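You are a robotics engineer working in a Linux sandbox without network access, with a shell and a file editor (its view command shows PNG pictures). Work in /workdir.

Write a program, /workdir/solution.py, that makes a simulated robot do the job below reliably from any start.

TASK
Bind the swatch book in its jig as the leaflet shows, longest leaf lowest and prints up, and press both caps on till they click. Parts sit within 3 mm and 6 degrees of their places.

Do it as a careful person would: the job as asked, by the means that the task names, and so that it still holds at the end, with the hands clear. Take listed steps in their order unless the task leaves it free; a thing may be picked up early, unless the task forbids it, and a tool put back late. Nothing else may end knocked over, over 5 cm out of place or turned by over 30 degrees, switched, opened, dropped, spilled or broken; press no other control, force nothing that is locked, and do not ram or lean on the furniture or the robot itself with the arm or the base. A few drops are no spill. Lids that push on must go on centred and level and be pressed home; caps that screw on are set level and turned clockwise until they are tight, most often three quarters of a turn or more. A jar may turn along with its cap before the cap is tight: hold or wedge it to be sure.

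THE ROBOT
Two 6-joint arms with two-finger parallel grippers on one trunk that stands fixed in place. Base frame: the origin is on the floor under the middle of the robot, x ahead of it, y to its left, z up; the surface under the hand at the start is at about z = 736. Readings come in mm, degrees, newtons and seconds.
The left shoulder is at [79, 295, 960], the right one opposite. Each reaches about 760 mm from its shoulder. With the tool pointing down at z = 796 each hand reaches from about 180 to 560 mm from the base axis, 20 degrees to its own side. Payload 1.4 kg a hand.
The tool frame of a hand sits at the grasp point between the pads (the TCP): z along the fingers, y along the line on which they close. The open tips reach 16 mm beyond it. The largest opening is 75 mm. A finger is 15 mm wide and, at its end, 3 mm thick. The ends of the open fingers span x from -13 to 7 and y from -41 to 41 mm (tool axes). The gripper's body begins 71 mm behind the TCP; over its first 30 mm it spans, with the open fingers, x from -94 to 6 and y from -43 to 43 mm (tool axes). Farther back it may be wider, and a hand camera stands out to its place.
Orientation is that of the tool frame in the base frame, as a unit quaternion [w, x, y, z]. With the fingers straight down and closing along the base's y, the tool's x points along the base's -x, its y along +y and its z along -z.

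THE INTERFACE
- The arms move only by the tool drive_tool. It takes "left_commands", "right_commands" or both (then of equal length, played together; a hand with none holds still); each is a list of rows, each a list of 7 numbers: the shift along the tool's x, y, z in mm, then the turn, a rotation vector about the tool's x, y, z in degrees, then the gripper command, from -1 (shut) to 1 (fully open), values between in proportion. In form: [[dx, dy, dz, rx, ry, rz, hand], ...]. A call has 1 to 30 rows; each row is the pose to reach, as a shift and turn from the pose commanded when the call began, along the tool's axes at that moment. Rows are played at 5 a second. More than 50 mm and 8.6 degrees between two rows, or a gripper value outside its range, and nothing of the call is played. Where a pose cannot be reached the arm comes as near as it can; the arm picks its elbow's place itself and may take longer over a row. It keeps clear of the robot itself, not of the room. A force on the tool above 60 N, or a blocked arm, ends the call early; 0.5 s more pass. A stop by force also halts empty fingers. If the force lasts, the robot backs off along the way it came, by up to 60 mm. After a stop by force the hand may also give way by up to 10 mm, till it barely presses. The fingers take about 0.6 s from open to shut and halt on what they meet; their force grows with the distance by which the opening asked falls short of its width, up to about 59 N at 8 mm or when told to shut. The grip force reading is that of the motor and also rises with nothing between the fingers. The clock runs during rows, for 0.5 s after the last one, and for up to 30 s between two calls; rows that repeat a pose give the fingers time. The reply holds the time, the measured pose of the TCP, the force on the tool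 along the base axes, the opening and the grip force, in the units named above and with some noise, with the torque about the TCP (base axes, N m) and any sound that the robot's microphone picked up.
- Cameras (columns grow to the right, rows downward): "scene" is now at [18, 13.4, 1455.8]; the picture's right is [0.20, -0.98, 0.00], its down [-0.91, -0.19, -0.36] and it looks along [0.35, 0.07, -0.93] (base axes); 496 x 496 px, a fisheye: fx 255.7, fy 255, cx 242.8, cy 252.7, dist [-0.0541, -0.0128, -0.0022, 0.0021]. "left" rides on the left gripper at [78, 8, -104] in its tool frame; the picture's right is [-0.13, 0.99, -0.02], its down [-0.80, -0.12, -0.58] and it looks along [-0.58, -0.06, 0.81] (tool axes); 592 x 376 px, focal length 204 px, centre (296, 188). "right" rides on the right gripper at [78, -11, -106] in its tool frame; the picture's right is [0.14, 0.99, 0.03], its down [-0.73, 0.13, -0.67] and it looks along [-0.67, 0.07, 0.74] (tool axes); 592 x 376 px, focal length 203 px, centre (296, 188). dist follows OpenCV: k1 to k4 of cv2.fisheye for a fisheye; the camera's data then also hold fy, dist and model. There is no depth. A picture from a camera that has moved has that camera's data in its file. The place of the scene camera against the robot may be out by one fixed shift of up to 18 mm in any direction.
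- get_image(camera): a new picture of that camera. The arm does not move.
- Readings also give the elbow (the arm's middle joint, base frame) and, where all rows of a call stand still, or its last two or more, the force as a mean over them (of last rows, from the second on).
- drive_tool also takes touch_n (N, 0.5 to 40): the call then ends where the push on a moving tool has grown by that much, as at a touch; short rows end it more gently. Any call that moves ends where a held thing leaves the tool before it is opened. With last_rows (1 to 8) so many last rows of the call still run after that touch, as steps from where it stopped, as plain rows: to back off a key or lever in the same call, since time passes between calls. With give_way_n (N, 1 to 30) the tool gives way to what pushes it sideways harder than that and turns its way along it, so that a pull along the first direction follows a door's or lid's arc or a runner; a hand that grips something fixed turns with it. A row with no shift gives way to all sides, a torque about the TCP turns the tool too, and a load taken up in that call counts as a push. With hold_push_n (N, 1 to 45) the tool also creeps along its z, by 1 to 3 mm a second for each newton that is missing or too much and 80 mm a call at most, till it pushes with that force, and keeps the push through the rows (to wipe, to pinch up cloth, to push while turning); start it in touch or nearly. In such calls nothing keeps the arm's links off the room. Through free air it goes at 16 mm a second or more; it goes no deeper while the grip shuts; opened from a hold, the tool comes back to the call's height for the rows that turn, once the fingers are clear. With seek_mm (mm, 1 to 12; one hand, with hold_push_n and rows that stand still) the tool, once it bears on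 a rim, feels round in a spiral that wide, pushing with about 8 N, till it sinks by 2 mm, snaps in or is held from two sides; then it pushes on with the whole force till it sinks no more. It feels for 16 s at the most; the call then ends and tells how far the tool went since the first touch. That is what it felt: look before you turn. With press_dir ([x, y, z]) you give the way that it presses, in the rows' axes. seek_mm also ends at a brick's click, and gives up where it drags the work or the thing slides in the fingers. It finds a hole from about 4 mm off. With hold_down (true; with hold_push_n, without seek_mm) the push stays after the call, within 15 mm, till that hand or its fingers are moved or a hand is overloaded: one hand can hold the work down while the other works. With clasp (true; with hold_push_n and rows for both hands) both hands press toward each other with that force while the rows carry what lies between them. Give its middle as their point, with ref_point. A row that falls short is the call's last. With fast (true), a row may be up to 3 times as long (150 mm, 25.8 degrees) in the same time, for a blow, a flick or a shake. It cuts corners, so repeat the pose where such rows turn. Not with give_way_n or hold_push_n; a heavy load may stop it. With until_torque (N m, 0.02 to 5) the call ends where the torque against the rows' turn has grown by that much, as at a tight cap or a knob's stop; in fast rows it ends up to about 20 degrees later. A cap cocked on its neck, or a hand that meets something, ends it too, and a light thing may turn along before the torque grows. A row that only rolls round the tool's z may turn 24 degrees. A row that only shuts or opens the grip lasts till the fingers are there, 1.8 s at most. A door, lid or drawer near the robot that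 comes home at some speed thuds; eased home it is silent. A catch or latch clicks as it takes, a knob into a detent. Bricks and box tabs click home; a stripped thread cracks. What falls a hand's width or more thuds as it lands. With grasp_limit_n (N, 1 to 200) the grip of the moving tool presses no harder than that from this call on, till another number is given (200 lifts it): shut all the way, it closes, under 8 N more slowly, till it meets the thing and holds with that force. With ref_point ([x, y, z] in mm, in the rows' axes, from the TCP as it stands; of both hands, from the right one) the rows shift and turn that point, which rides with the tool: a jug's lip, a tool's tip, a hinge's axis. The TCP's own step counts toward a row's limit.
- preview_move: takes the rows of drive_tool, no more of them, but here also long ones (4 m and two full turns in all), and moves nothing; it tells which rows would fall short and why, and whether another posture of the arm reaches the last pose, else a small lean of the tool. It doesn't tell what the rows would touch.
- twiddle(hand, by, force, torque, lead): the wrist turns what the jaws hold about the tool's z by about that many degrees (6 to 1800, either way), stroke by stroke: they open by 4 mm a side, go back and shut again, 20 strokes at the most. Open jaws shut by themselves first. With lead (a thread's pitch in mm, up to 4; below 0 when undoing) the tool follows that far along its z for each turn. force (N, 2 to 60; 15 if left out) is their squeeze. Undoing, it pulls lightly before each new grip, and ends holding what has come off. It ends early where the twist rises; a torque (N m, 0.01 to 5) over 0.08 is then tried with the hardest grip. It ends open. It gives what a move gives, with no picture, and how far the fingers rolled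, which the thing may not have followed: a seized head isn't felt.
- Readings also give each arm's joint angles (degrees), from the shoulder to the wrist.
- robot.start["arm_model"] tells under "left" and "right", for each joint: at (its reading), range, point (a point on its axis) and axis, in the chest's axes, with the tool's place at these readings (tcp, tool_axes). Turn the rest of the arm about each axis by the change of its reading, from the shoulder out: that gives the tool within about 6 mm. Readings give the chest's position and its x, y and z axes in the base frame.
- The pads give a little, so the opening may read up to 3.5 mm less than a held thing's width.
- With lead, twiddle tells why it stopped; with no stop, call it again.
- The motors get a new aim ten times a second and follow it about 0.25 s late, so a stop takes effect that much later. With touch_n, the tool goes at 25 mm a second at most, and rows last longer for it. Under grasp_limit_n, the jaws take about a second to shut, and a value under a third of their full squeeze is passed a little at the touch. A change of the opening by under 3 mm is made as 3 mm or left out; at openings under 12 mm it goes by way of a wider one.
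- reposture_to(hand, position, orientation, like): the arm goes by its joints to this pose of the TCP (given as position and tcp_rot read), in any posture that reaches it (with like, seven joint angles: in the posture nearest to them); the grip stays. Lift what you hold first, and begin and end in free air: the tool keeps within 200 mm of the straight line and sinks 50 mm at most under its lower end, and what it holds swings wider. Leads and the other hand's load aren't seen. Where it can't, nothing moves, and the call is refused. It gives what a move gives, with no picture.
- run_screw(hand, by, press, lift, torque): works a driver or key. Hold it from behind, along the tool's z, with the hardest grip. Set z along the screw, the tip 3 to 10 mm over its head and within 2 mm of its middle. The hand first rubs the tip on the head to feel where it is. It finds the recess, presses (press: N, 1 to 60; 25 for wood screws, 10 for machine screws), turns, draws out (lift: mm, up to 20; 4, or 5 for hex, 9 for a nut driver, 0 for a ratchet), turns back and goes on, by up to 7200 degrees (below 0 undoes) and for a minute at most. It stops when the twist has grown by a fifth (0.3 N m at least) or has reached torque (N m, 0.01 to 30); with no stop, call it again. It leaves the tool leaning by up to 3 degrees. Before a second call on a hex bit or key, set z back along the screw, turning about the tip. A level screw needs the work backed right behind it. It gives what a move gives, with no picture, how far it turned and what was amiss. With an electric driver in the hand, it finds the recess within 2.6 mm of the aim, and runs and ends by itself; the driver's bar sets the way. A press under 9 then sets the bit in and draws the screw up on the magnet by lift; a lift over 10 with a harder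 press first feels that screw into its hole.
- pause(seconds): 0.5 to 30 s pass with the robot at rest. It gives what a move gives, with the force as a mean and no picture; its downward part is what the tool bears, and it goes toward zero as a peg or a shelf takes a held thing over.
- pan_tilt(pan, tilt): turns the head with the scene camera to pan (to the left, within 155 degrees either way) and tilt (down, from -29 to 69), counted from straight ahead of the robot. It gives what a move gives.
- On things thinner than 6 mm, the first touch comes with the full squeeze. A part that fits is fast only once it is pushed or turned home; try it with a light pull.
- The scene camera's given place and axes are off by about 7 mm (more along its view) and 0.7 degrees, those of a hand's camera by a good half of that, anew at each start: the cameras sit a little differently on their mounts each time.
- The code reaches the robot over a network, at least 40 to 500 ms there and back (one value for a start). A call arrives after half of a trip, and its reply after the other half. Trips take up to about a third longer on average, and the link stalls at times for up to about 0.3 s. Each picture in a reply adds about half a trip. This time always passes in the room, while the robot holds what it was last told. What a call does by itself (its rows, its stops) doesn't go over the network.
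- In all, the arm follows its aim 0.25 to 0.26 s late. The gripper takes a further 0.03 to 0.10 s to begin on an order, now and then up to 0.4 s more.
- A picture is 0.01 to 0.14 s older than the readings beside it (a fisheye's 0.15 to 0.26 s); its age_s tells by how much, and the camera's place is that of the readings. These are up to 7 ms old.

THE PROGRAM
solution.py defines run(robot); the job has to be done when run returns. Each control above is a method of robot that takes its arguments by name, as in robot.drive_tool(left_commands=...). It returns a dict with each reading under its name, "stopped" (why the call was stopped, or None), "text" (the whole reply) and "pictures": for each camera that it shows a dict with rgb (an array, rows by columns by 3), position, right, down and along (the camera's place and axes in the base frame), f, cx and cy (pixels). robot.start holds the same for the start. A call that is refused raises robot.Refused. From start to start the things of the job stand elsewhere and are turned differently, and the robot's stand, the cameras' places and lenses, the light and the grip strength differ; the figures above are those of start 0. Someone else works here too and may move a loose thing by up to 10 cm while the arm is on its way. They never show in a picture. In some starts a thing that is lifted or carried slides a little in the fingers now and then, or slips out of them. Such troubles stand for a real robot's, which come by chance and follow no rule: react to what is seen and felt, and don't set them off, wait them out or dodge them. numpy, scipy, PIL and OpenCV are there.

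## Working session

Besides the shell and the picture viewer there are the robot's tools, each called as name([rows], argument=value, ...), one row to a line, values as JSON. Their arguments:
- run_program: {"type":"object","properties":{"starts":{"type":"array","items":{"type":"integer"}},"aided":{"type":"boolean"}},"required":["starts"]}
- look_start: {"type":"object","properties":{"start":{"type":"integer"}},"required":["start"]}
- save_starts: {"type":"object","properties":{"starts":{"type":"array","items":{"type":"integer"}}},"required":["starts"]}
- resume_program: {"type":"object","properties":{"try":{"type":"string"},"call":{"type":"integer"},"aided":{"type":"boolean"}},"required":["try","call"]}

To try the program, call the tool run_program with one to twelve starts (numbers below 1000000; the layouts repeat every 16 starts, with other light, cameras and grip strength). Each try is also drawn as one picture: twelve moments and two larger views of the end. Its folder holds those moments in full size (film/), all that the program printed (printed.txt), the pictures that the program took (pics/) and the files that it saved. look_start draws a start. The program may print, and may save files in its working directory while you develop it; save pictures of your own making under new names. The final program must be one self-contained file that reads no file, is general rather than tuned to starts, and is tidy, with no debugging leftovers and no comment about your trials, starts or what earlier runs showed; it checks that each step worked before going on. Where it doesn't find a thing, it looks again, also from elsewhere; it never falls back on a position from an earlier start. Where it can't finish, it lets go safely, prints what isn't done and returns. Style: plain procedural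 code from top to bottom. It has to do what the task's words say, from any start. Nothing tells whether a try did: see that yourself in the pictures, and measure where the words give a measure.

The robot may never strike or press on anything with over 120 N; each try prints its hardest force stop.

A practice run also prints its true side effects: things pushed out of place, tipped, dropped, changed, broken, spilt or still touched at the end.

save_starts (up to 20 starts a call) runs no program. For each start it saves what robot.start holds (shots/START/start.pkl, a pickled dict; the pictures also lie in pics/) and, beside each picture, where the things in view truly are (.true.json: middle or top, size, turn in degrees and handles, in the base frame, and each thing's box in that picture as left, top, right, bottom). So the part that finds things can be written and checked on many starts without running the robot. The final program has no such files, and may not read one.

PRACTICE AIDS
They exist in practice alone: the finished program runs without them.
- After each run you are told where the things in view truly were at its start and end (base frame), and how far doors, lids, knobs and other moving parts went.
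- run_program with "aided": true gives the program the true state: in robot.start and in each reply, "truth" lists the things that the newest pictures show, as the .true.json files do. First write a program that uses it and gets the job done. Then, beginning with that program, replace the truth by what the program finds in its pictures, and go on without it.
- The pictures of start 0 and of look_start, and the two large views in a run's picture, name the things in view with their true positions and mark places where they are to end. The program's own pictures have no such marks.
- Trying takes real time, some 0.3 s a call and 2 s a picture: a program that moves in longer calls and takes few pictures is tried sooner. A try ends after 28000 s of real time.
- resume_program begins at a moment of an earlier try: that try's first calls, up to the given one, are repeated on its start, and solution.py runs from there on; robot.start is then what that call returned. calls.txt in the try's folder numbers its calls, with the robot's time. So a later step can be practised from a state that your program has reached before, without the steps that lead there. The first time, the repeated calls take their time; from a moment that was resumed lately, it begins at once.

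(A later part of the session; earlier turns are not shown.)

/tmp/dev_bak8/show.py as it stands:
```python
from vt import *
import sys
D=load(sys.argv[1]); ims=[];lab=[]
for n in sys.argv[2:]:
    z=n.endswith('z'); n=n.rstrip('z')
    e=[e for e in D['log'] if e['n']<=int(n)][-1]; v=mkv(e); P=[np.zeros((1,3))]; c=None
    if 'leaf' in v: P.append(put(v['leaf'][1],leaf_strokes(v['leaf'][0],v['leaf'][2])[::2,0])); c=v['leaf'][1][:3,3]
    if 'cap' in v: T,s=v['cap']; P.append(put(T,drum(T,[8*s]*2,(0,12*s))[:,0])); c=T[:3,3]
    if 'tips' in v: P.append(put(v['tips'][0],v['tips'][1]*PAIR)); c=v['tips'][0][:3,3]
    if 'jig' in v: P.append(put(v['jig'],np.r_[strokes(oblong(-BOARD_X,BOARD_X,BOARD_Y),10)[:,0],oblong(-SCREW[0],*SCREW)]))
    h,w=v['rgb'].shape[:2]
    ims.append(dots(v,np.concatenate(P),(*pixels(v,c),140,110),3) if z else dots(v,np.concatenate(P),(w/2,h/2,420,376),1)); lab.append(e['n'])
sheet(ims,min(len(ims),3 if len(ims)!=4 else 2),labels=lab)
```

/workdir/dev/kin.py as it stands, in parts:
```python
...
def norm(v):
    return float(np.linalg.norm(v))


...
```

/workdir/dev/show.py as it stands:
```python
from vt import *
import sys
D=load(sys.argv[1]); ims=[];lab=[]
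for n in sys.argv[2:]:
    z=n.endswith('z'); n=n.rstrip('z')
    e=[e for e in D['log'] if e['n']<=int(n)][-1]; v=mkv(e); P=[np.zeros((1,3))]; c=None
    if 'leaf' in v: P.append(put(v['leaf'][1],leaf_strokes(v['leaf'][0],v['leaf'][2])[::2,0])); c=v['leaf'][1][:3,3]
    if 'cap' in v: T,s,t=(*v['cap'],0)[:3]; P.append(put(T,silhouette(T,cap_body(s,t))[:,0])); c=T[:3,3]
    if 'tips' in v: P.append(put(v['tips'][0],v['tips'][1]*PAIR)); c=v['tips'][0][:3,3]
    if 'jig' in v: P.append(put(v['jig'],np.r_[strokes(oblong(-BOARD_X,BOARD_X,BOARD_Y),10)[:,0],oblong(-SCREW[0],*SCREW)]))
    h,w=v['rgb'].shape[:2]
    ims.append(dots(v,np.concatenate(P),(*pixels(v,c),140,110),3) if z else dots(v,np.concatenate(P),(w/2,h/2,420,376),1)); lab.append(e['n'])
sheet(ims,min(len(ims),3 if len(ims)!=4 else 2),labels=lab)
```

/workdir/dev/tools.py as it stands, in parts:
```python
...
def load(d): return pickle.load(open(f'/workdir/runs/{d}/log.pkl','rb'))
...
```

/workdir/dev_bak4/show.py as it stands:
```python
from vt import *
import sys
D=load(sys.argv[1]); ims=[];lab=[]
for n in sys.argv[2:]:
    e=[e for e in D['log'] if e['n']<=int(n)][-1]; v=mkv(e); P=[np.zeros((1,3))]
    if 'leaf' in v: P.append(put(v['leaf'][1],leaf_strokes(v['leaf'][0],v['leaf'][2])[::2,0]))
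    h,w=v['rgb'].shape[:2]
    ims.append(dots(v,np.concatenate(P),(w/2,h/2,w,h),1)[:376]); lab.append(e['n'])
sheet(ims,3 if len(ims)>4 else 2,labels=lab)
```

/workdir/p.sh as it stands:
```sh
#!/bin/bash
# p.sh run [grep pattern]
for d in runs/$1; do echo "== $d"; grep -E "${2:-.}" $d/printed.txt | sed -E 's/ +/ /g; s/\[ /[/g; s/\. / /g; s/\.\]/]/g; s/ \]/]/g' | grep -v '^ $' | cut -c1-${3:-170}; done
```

```bash
cd /workdir; (cd dev; python3 -W ignore score.py '052*'); ./p.sh 052_start2019 'DROP|found|SETBACK|take|shove|push|Stop|width|held' 130 | head -40;  ./p.sh 052_start2023 'DROP|found|SETBACK|take|shove|push|Stop|width|held|CHECK|high' 130 | tail -n +8 | head -50
```

```text
052_start2017 L1 BOUND  #1143 setbacks [('89', 'not where it was expec'), ('103', 'not where it was expec'), ('447', 'the held thing left th'), ('562', 'the held thing left th')]  dips 7 picks 24/20 
     0.6,-0.2,0 1.0,-0.7,0 0.5,-0.1,0 0.9,-0.5,0 0.4,0.1,0 caps [6.0, 6.0] moved {'long ': 1, 'back ': 1, 'short': 31}
052_start2018 L2 BOUND  #1855 setbacks [('1228', 'the grip missed'), ('1259', 'the grip missed'), ('1282', 'the grip missed'), ('1327', 'the fingers did not ge'), ('1368', 'the fingers did not ge'), ('1410', 'the fingers did not ge'), ('1458', 'not where it was expec'), ('1578', 'the arm fell short')]  dips 8 picks 43/25 
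     1.6,0.6,-1 0.9,-0.5,1 1.3,-0.7,1 0.8,0.2,0 1.2,0.0,1 caps [6.0, 6.0] moved {'long ': 1, 'short': 1, 'back ': 0}
052_start2019 L3 FAIL  #537 setbacks [('103', 'not found'), ('134', 'not found'), ('165', 'not found'), ('196', 'not found'), ('227', 'not found'), ('258', 'not found'), ('289', 'not found'), ('320', 'not found'), ('351', 'not found')]  dips 0 picks 2/2 
     86.4,9.4,-3 -320.7,21.0,179 275.8,-64.3,-7 286.9,119.7,-29 -390.9,-54.0,160 caps [-25.0, -25.0] moved {'long ': 0, 'back ': 0, 'short': 0}
052_start2020 L4 BOUND  #940 setbacks [('310', 'the fingers did not ge'), ('334', 'the fingers did not ge'), ('365', 'the held thing left th')]  dips 7 picks 25/21 
     0.5,0.1,0 0.6,-0.3,0 0.8,-0.7,0 0.9,1.0,-2 1.1,-1.4,1 caps [6.0, 6.0] moved {'short': 0, 'long ': 1, 'back ': 3}
052_start2022 L6 BOUND  #1078 setbacks [('92', 'not where it was expec'), ('103', 'not where it was expec'), ('133', 'not where it was expec'), ('144', 'not where it was expec'), ('687', 'the fingers did not ge')]  dips 7 picks 27/20 
     0.6,0.8,-1 0.3,0.0,-1 1.1,0.1,-1 0.9,0.3,-1 0.6,-0.5,-1 caps [6.0, 6.0] moved {'long ': 1, 'short': 0, 'back ': 1}
052_start2023 L7 FAIL  #363 setbacks [('334', 'not where it was expec'), ('339', 'out of reach'), ('341', 'out of reach'), ('343', 'out of reach'), ('345', 'out of reach'), ('347', 'out of reach'), ('349', 'out of reach'), ('351', 'out of reach'), ('353', 'out of reach')]  dips 1 picks 6/5 
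     0.4,-3.1,2 -52.7,45.5,-1 241.2,-62.4,2 182.4,90.0,11 -344.7,-2.6,-149 caps [-25.0, -25.0] moved {'short': 5, 'long ': 0, 'back ': 0}
== runs/052_start2019
#44 found floral leaf 0.939 [342.6 548.6 774.1 1 -0.4 90.2]
#47 take left [-42.7 0 11.1 179.3 0 15.7] 0.949 [342.8 548.2 773.3 1.2 -0 90.3]
#57 width 50.4 51.1
#70 width 50.4 51.2
#72 held [-0 0.2 0.9 -0.1 -0.2 0.2]
#75 DROPPED 75
#75 SETBACK dropped
#80 found floral leaf 0.432 [383.1 309.9 762.4 0.9 -2 94.7]
#82 found floral leaf 0.396 [392 311.1 757.9 -12.2 -11.6 97.7]
#89 found floral leaf 0.475 [375.3 307.8 779 0.2 -0.6 99.5]
#91 found floral leaf 0.481 [404.7 117.7 756.4 -7.6 17.2 -79.6]
#93 found floral leaf 0.486 [373.6 300.4 766 -0.3 10.3 100.6]
#95 found floral leaf 0.499 [384.4 301.2 787.2 18 7.5 96.2]
#97 found floral leaf 0.431 [375.7 311.1 776.9 -0.8 0.5 98.6]
#99 found floral leaf 0.424 [374.7 311 778.6 9.8 4.4 98.9]
#101 found floral leaf 0.541 [375.1 297.8 775.4 -0.3 -0.5 100.3]
#103 found floral leaf 0.393 [413.7 121.4 776.4 0.1 0.9 -76.9]
#103 SETBACK not found
floral leaf: not found
#108 found floral leaf 0.509 [429.4 501 767.5 -14 -9.4 12.9]
#113 found floral leaf 0.512 [426 503.2 775.7 -6.4 5.8 13.5]
#120 found floral leaf 0.425 [375.3 307.2 776.6 -0.7 0.3 99.2]
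#122 found floral leaf 0.529 [376.1 306.7 782.1 18.4 7 98.4]
#124 found floral leaf 0.56 [383.3 303 779.3 0.5 -1.1 96.5]
#126 found floral leaf 0.4 [413.6 96.2 772.4 0.8 2 -79.1]
#128 found floral leaf 0.505 [376.2 311.6 780.1 -0.1 -0.5 98.3]
#130 found floral leaf 0.433 [376.9 311.1 783.7 19 5.9 98]
#132 found floral leaf 0.444 [372.4 292.9 764.5 0.5 -2.5 99]
#134 found floral leaf 0.4 [412.5 121.3 776.5 0.3 1 -77.4]
#134 SETBACK not found
floral leaf: not found
#139 found floral leaf 0.383 [424.7 504.4 778.5 -0.3 0.6 17.7]
#144 found floral leaf 0.464 [426.2 503.1 774.9 -0.5 1.8 15.7]
#151 found floral leaf 0.451 [375.6 306.8 777.2 0.6 -0.4 99]
#153 found floral leaf 0.521 [375.2 306.5 780.1 18.1 7.6 98.5]
#155 found floral leaf 0.607 [386 307 805.2 25.8 0.1 95.6]
#157 found floral leaf 0.383 [364.7 290.9 760.8 -0.7 -1.2 102.2]
#159 found floral leaf 0.528 [377.2 308 783.9 6.9 -5 97]
#161 found floral leaf 0.501 [376.9 308.6 784.7 12.7 0.5 97.5]
#66 width 49.6 49
#79 high -1.87 [0.5 -1.1 1.8 0.9 0.4 -0.1] 1.31 0.5
#85 high 0.521 [0.2 0.8 -0.6 -0.1 0.5 -0.3] 1.31 -0.433
#86 width 49.6 50.5
#88 held [0.1 -0.1 0.2 0.1 0 -0.8]
#91 DROPPED 91
#91 SETBACK dropped
#100 found floral leaf 0.898 [334.6 85.9 736.4 -0.6 -0.9 93.6]
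#231 take left [-30 0 12.1 180 0 0] 0.908 [338.7 85 736.3 0.5 -0.8 93.5]
#237 high 0.36 [-0.3 -0.1 -0.4 -0.1 -0.4 -0.1] 0.5 2.5
#238 width 49.3 50.5
#240 held [0.3 0.2 0.1 0.1 -0.2 0.2]
#257 CHECKPOINT striped leaf
#265 found striped leaf 1 [403.7 -454.9 757.5 -0.8 -1.9 -56.3]
#278 take right [-27.3 -0 11.1 -0 -170 -0] 0.985 [403.6 -454.2 757 -1.5 -0.4 -55.9]
#286 high 1.29 [-0.5 -0.3 -1.4 -0.7 -0.1 -0.1] 2.44 0.5
#287 width 49.9 50.5
#289 held [-2 -0.7 -0.2 -0.3 -0.1 -1.7]
#301 found striped leaf 1 [288.8 -7.2 736.7 1.3 -0.8 108.2]
#307 take right [-41.4 0 12.9 179.8 0 7.9] 0.941 [286.5 -5.8 736.8 0.9 -0.4 108.8]
#316 high 0.419 [-0 -0.6 -0.4 0.7 1.1 0.1] 0.5 2.5
#317 width 49.3 50.5
#319 held [-0.5 -0.5 0.1 0 0.8 -0.5]
#322 DROPPED 322
#322 SETBACK dropped
#327 found striped leaf 0.947 [384.1 -30.7 743 -11.9 -13.7 92.7]
#327 pushes 90 14.3 60 6
#334 SETBACK not where it was expected
#339 found striped leaf 0.906 [388.1 -30.4 738.4 -0.2 -1.6 93.4]
#339 SETBACK out of reach
#341 found striped leaf 0.925 [387.8 -30.6 736.8 -0.5 -0.4 93.5]
#341 SETBACK out of reach
#343 found striped leaf 0.918 [387.1 -28.8 738 -0.1 -1.5 93.7]
#343 SETBACK out of reach
#345 found striped leaf 0.925 [386.2 -28.9 736.6 -0.1 -0 93.7]
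#345 SETBACK out of reach
#347 found striped leaf 0.925 [386.6 -29 737.5 -0.1 -0 93.7]
#347 SETBACK out of reach
#349 found striped leaf 0.936 [386.6 -29 737.3 -0.3 -1.3 93.7]
#349 SETBACK out of reach
#351 found striped leaf 0.908 [386.4 -29 736.4 -0.2 0.1 93.7]
#351 SETBACK out of reach
#353 found striped leaf 0.908 [386.4 -28.9 736.6 -0.2 0 93.8]
#353 SETBACK out of reach
#355 found striped leaf 0.884 [386.5 -28.8 737.6 -0 -0.1 93.8]
#355 SETBACK out of reach
#357 found striped leaf 0.918 [386.1 -28.5 736.5 -0.3 -1.3 93.8]
#357 SETBACK out of reach
#359 found striped leaf 0.941 [385.8 -28.4 737.4 0.3 -0.3 93.8]
#359 SETBACK out of reach
```

```bash
cd /workdir/dev; python3 show.py 052_start2019 80 82 91; cp ../pics/a.png ../pics/b.png; python3 show.py 052_start2023 327 334 339; cp ../pics/a.png ../pics/c.png;  python3 show.py 052_start2018 1215 1227 1327; python3 - <<'E'
import cv2,numpy as np
cv2.imwrite('/workdir/pics/a.png',np.vstack([cv2.imread('/workdir/pics/%s.png'%k) for k in 'bca']))
E
cd ..; ./p.sh 052_start2018 'DROP|found|SETBACK|take|shove|push|Stop|width|held|CHECK|high|right' 130 | sed -n '/#12[0-9][0-9]/,/#1600/p' | head -70
```

```text
#1206 high -1.2 [-1 -0 0.9 -0.2 -0.7 0.1] 0 0.5
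#1207 width 15.2 16.2
#1209 held cap [-0.8 -0.1 20.2 -178.2 0.1 -23.2]
#1212 DROPPED 1212
#1212 SETBACK dropped
#1218 found cap 0.772 [429.8 81.2 756.2 0.5 0.1 4.5] 0 11.8
#1227 high 2.35 [0.3 -0.7 -2.4 -0.2 -0.5 0.1] 0 0.5
#1228 width 0 16.2
#1228 SETBACK the grip missed
#1232 found cap 0.862 [426.9 82.6 757.1 0.4 -0 -6.4] 0 12.7
#1249 high -2.46 [-1.6 -0.8 2.1 -1.1 -1 -0.4] 0 0.5
#1258 high 2.13 [-0.2 -0.7 -2.4 -0.5 -1.4 0.2] 0 -0.732
#1259 width 0 16.2
#1259 SETBACK the grip missed
#1263 found cap 0.772 [428.5 81.5 754.7 0.5 0.1 -8.5] 0 10.3
#1281 high -0.442 [-0 0.1 0.4 -1.4 -0.4 -0.1] 0 0.5
#1282 width 1.2 16.2
#1282 SETBACK the grip missed
#1286 found cap 0.947 [430.7 81.6 745.3 -0 -0.2 126.3] 90 0.963
#1293 righting left 90 [8.5 3.1 18.9 163.7 28.9 -51.6] 35 [286.1 110.6 763.2 -37.7 -140.8 -11.9]
#1305 high 4.92 [-2.9 0.6 -3.9 -0.9 -0.3 0.6] 0 0.5
#1317 high 4.12 [-4 -0.2 -2.2 -0.5 -0.2 0.1] 0 2
#1327 high 4.88 [-2.3 0.1 -4.2 -0.4 -1 0] 0 3.5
#1327 SETBACK the fingers did not get into place
#1330 found cap 0.943 [429.1 83.5 744.5 0.2 -0.3 128] 90 0.115
#1337 righting left 90 [8.5 3.1 18.9 163.7 28.9 -51.6] 35 [286.1 110.6 763.2 -37.7 -140.8 -11.9]
#1350 high 4.36 [-4.3 -0.2 -2.1 -0.9 -0.7 0.5] 0 0.5
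#1359 high 3.63 [-3.2 0 -2.1 -0.3 -0.4 0.3] 0 2
#1368 high 4.65 [-2.6 0.5 -3.7 -0.3 -0.7 0.2] 0 3.5
#1368 SETBACK the fingers did not get into place
#1371 found cap 0.949 [429 83.2 744.8 0.1 -0.2 126.5] 90 0.507
#1378 righting left 90 [8.9 -1.6 18.9 -168.2 14.7 53] 35 [282.8 107.3 763.2 -74 -128.2 -23.3]
#1392 high 4.32 [-4.5 1 -2.2 -1 0.3 0.9] 0 0.5
#1401 high 4.06 [-3.8 1 -2.2 -0.7 -0.1 0.3] 0 2
#1410 high 4.1 [-3.8 1.1 -2.3 -0.8 -0.2 0.3] 0 3.5
#1410 SETBACK the fingers did not get into place
#1413 found cap 0.99 [430.3 85 743.8 0.1 -0.3 125.7] 90 -0.586
#1420 righting left 90 [-1.3 -0.5 21.6 -176.2 -31.1 -7.7] 5 [279.5 114.4 766 -45.3 -169.2 -2]
#1430 high -0.315 [-1.6 -1.1 0.2 -0.2 -0.1 0.1] 0 0.5
#1431 width 17.6 16.2
#1433 held cap [0.4 -1 20 -179.9 -0 -6.2]
#1443 found cap 0.986 [275.9 118.6 742.6 0.3 -0 132.3] 90 -1.75
#1454 righting left 90 [6.2 -2.3 20.2 -169 29.8 37.5] 35 [290 67.4 763.2 -85.5 -122.1 -27]
#1458 SETBACK not where it was expected
#1463 found cap 0.996 [223.7 120.8 743.8 -0.3 0.2 137.9] 90 -0.565
#1484 righting left 90 [-1.3 -0.2 21.6 -178.7 -15.6 -7.8] 5 [283.4 114.9 766 -45.3 -169.2 -2]
#1497 high -2.63 [-0.7 -0.6 2.6 -0.8 -0.3 0.2] 0 0.5
#1508 high -0.347 [-0.6 0.1 0.3 0 -0.5 0.2] 0 -0.815
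#1509 width 16.4 16.2
#1511 held cap [0.1 -0.9 21.1 179.9 -0.2 6.1]
#1520 found cap 0.984 [276.9 117.2 742.9 0.3 0.1 140.5] 90 -1.42
#1536 righting left 90 [1.4 0 21.6 179.8 -0 -7.9] -5 [284.3 56.4 766 60 164.7 -2.6]
#1548 high -1.4 [1.4 -0.9 1.3 -0.6 0.5 -0.2] 0 0.5
#1549 width 15.2 16.2
#1551 held cap [-2.6 0.2 20 -179.3 -0.5 6.8]
#1560 found cap 0.991 [281.6 59.6 743.2 0.4 0.1 142.2] 90 -1.17
#1575 righting right 90 [6.6 0 20.2 175.7 -0 -39] 35 [289.2 109.8 763.2 -50 -137.5 -15.8]
#1578 REPLY ["right hand out of reach, approached as far as the arm can: row 7 (row 7: the arm would meet the robot's body; short 
#1578 SETBACK the arm fell short
#1583 REGAIN right True [-0.25 0.63 -0.89 0.5 -1.18 -0.56]
#1588 found cap 0.984 [281.6 60.4 744.9 0.4 0.1 145.2] 90 0.589
#1610 righting left 90 [6.2 -2.3 20.2 -169 29.8 37.5] 35 [288 108.7 763.2 -62.2 -133.3 -19.6]
#1622 high -2.39 [2.7 -1.1 1.3 -0.5 0.4 0] 0 0.5
#1628 high -0.923 [1.3 -0.3 0.4 -0.1 0.2 0.1] 0 -0.694
#1629 width 17.6 16.2
#1631 held cap [-0.2 -0.9 20.7 -175.6 0.2 39.3]
#1641 found cap 1 [296.1 109.1 741.9 -0 -0.1 -2.7] 0 -2.44
#1809 high 0.137 [0.3 -0.2 -0 -0.4 0.3 0] 0 0.5
#1810 width 15.2 16.2
#1812 held cap [-2.7 -0.1 20.4 -178 0 -24.7]
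```

View /workdir/pics/a.png

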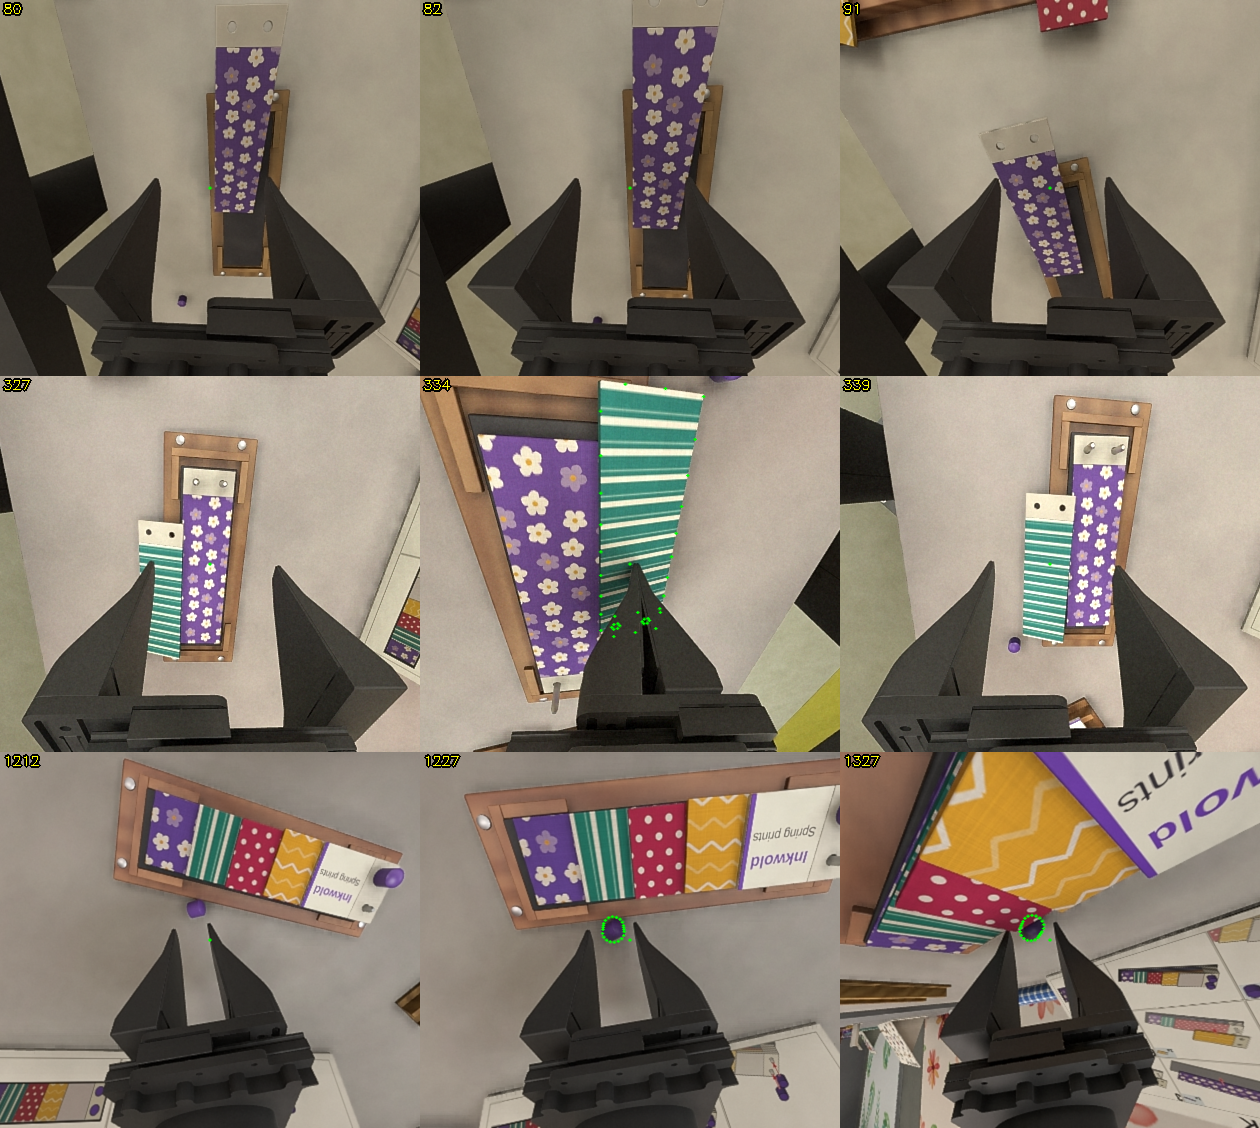

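```bash
cd /workdir/dev; python3 show.py 052_start2017 89 103 447;  cp ../pics/a.png ../pics/b.png; python3 show.py 052_start2022 92 133 687; cp ../pics/a.png ../pics/c.png;  python3 show.py 052_start2020 310 334 365; python3 - <<'E'
import cv2,numpy as np
cv2.imwrite('/workdir/pics/a.png',np.vstack([cv2.imread('/workdir/pics/%s.png'%k) for k in 'bca']))
from tools import *
D=load('052_start2017'); last=None
for e in D['log']:
    for t in e['truth'] or []:
        if t['name'].startswith('short'):
            if last is None or np.linalg.norm(np.subtract(t['centre'],last[1]))>2: print(last and last[0],e['n'],t['centre'],t['yaw'])
            last=e['n'],t['centre']
E
cd ..; ./p.sh 052_start2017 'DROP|found|SETBACK|take|shove|push|Stop|quality' 110 | head -22; ./p.sh 052_start2022 'DROP|found|SETBACK|take|shove|push|Stop|quality' 110 | head -32
```

```text
None 12 [574.0, -211.0, 759.0] -86.0
529 531 [543.0, -215.0, 759.0] -85.0
== runs/052_start2017
#44 found floral leaf 0.919 [436.8 457.2 775 -1.9 0.9 98.3]
#49 take left [-42.7 0 11.1 179.3 0 15.7] 0.838 [437.1 458.7 778.9 0.8 -0.4 98.6]
#72 DROPPED 72
#72 SETBACK dropped
#77 found floral leaf 0.963 [384.9 187.8 753.7 1.2 -0.5 94.6]
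#77 pushes 0 17.2 0.177 0
#77 pushes 90 1.26 55.8 2.89
#89 leaf quality 0.584
#89 SETBACK not where it was expected
#97 found floral leaf 0.919 [385.9 190 753.6 1.4 -0.8 95]
#97 pushes 0 15.9 1.44 0
#97 pushes 90 1.27 57.6 5.19e-05
#103 leaf quality 0.567
#103 SETBACK not where it was expected
#107 found floral leaf 0.919 [386 190 754.1 1.4 -0.9 95]
#107 pushes 0 16.3 1.91 8.13e-13
#107 pushes 90 1.29 57.6 5e-05
#117 shove [2.1 -8.3 -13.5 0.8 0.5 0] [-6.7, 4.3, 12.3] [-29.89 -2.62 0]
#119 shoved 119 [8.0, -0.9, 0.5] [-2 -23.1 -12.7 4.7 -0.1 -1]
#125 found floral leaf 0.919 [381.5 183.3 753 1 -0.8 90.1]
#128 take left [-41.4 2 12.8 179.8 0 7.9] 0.898 [382.1 183.5 753.9 1.1 -0.4 90.4]
== runs/052_start2022
#46 found floral leaf 0.929 [462.2 434.8 760.7 0.2 0 74.3]
#49 take left [-42.7 0 10.9 179.3 0 15.7] 0.94 [462 434.5 760.1 0.4 0.3 74.4]
#83 DROPPED 83
#83 SETBACK dropped
#88 found floral leaf 0.936 [384 162.4 742.7 -7.7 -8.5 95]
#88 pushes 0 20.7 5.35 7.74
#88 pushes 90 1.27 60 4.65
#92 leaf quality 0.342
#92 SETBACK not where it was expected
#96 found floral leaf 0.932 [387.3 164.3 744.5 -6 -7.6 95.3]
#96 pushes 0 20.5 7.5 8.76
#96 pushes 90 2.26 60 4.72e-10
#103 leaf quality 0.561
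#103 SETBACK not where it was expected
#112 found floral leaf 0.942 [387.5 164.5 744.7 -6.3 -8.1 95.2]
#112 pushes 0 20.7 7.67 8.91
#112 pushes 90 2.28 60 6.08e-10
#122 shove [1.4 -5.3 -10.5 -0.1 0.8 0.2] [-4.4, 2.0, 8.3] [-29.87 -2.83 0]
#124 shoved 124 [6.4, -2.0, -2.0] [0.2 -6.6 -5.8 1.2 0.3 -0.1]
#130 found floral leaf 0.908 [367.2 158.8 740.3 -0.1 0.6 95.4]
#130 pushes 0 21.3 4.2 3.31e-10
#130 pushes 90 1.26 60 1.54e-06
#133 leaf quality 0.529
#133 SETBACK not where it was expected
#137 found floral leaf 0.878 [367.2 161.3 740.5 -0.1 0.2 95.9]
#137 pushes 0 20.9 3.3 2.96e-11
#137 pushes 90 1.26 60 2.69e-07
#144 leaf quality 0.542
#144 SETBACK not where it was expected
#153 found floral leaf 0.929 [367.2 161 740.2 -0.2 0 95.8]
#153 pushes 0 21 3.91 5.85e-10
```

View /workdir/pics/a.png

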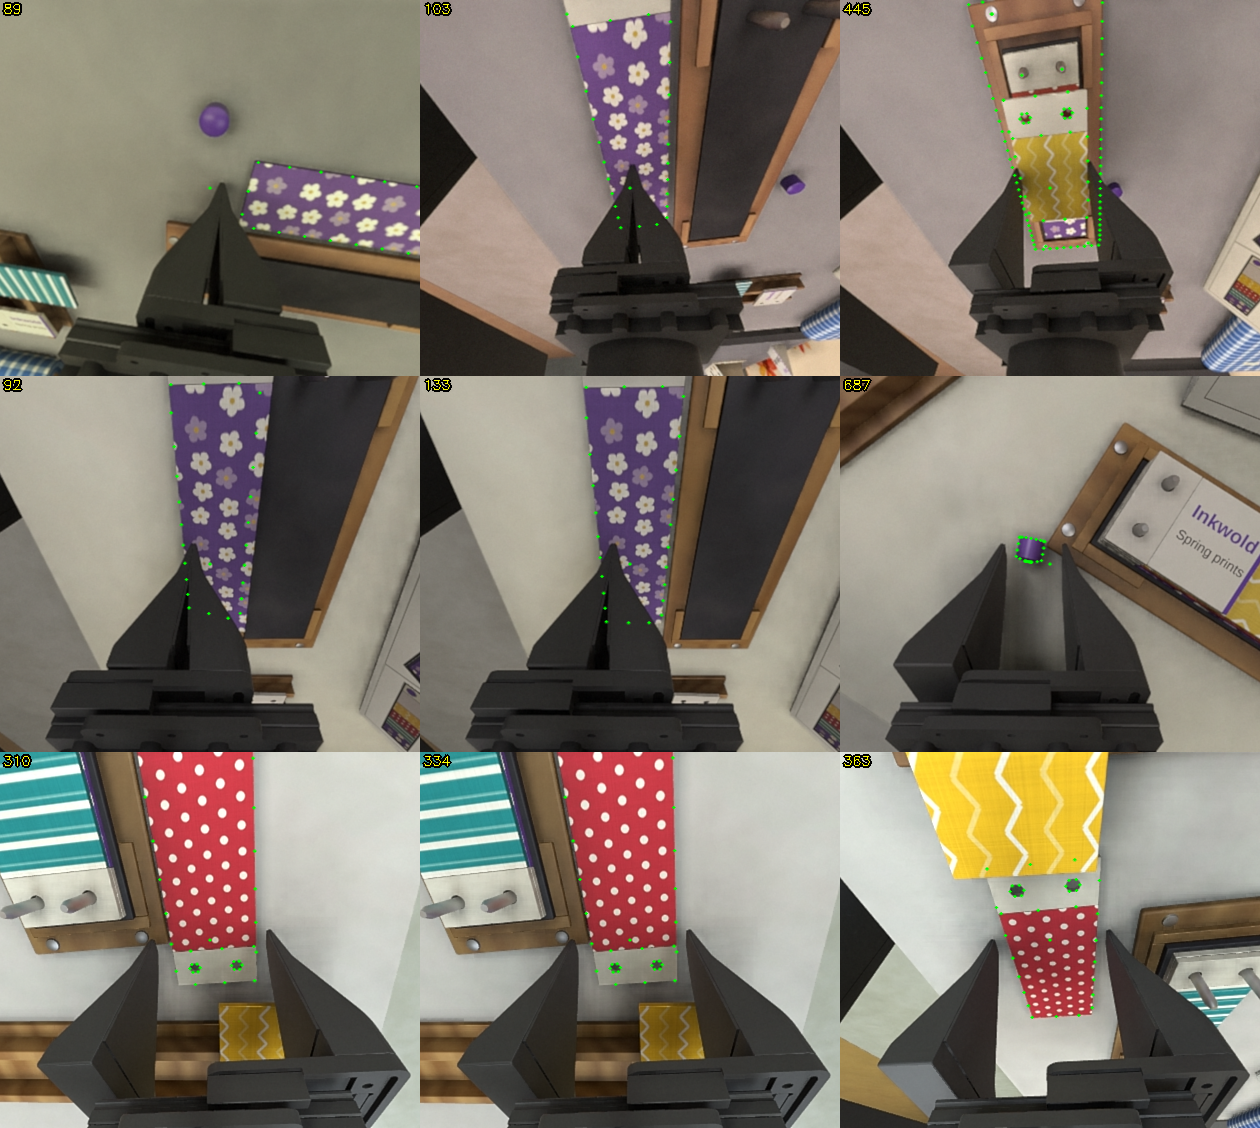

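```bash
cd /workdir; ls runs | tail -3; grep -n "def spot_cap" -A 12 dev/things.py; grep -n "def pushes" -A 45 dev/leaves.py
```

```text
052_start2020
052_start2022
052_start2023
215:def spot_cap(view, size, near, radius):
216-    """Pose (base frame) of what is most like a cap within radius of a place, on the table or on something there."""
217-    (x, y, z), fits = near, []
218-    for height in 0, 12, 24, 36:
219-        T = match(view, CAP_BOXES, z + height + 8, (x - radius, x + radius), (y - radius, y + radius), [0], 1.5)[0][1]
220-        guess = inv(view["pose"]) @ T @ pose(-8 * UP)
221-        seen, quality = fit_cap(view, cap_body(size, 0), guess, (9, 9, 5, 0.5, 0.5, 0.01), (6, 3))
222-        fits.append((view["pose"] @ seen, quality - 0.15 * (height > 0)))
223-    return max(fits, key=lambda fit: fit[1])[0]
224-
225-
226-def fit_tumble(view, size, place):
227-    """Pose (base frame), tumble and fit of a cap that may have fallen over. Upside down, it shows its dark hole."""
142:def pushes(job, name, place, view):
143-    """(cost, fingertips' place, heading, distance) of pushes after which a leaf can be gripped.
144-
145-    The fingers go behind its edge, or else bear on it. On a rest it goes along the rails; on the table it should meet
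146-    nothing and stay near the jig."""
147-    resting, middle = not lies_low(job, place) and place[2, 2] > 0.995, middle_of(job, name)
148-    halves = job["size"] * np.array([LEAVES[name][0] / 2, HALF])
149-    for turn in (90, 270) if resting and not on_book(job, place @ pose(middle)) else (0, 90, 180, 270):
150-        T = place @ pose(middle, turn * UP)
151-        near, wide, distance = (*halves[::-1], 30) if turn % 180 else (*halves, 50)
152-        way = put(pose(turn=heading_of(T) * UP), (1, 0, 0))
153-        goal = pose(distance * way) @ levelled(place)
154-        before, after = (abs(put(inv(job["jig"]) @ X, middle)[1]) for X in (place, goal))
155-        behind, ahead = 0, 0
156-        if not resting:
157-            behind = occupied(job, view, T, -near - np.arange(5, 25), range(-10, 11))
158-            ahead = 2 * occupied(job, view, T, near + np.arange(5, distance), np.arange(-wide, wide))
159-            ahead += max(0, after - max(before, 120)) / 2
160-        if put(goal, middle)[0] < FRONT - 25:
161-            continue
162-        picks = leaf_picks(job, name, goal, dict(view, tinted=view["wood"]))
163-        edge = put(T, (-near, 0, -6 if resting else -3.5))
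164-        for cost, _, _ in first(1, (pick for pick in picks if unhindered(pick[1], goal @ pick[2]))):
165-            say('pushes', turn, cost, behind, ahead)  #D
166-            yield cost + ahead + behind, edge - 15 * way, heading_of(T), distance + 10
167-            yield cost + ahead + 15, put(T, (near - 14, 0, -10)), heading_of(T), distance
168-
169-
170-def push_leaf(job, name, place, view):
171-    """Shift a leaf that can't be gripped where it lies with the shut fingers. Returns its new place."""
172-    slants = list(itertools.product(range(0, 360, 30), range(-30, 31, 15), range(-50, 51, 10)))
173-    choices = [(cost + abs(turn % 180 - 90) / 30 + abs(pitch) / 8 + abs(roll) / 20,
174-                tool_at(point, heading + turn, pitch, roll), put(pose(turn=heading * UP), (distance, 0, 0)))
175-               for cost, point, heading, distance in pushes(job, name, place, view) for turn, pitch, roll in slants]
176-    arm, T, shift = best_reach(job, choices, np.eye(4))
177-    T = raised(T, heel(T))
178-    shove(job, arm, T, leaf_tracker(job, arm, name, inv(place) @ T), shift)
179-    return pose(shift) @ place
180-
181-
182-def gauge(job, arm):
183-    """Pinch a leaf, whose width tells the size of the set."""
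184-    job["widths"].append(pinch(arm, 2 * HALF * job["size"], 25))
185-    set_size(job, np.median(job["widths"]) / (2 * HALF))
186-
187-
```

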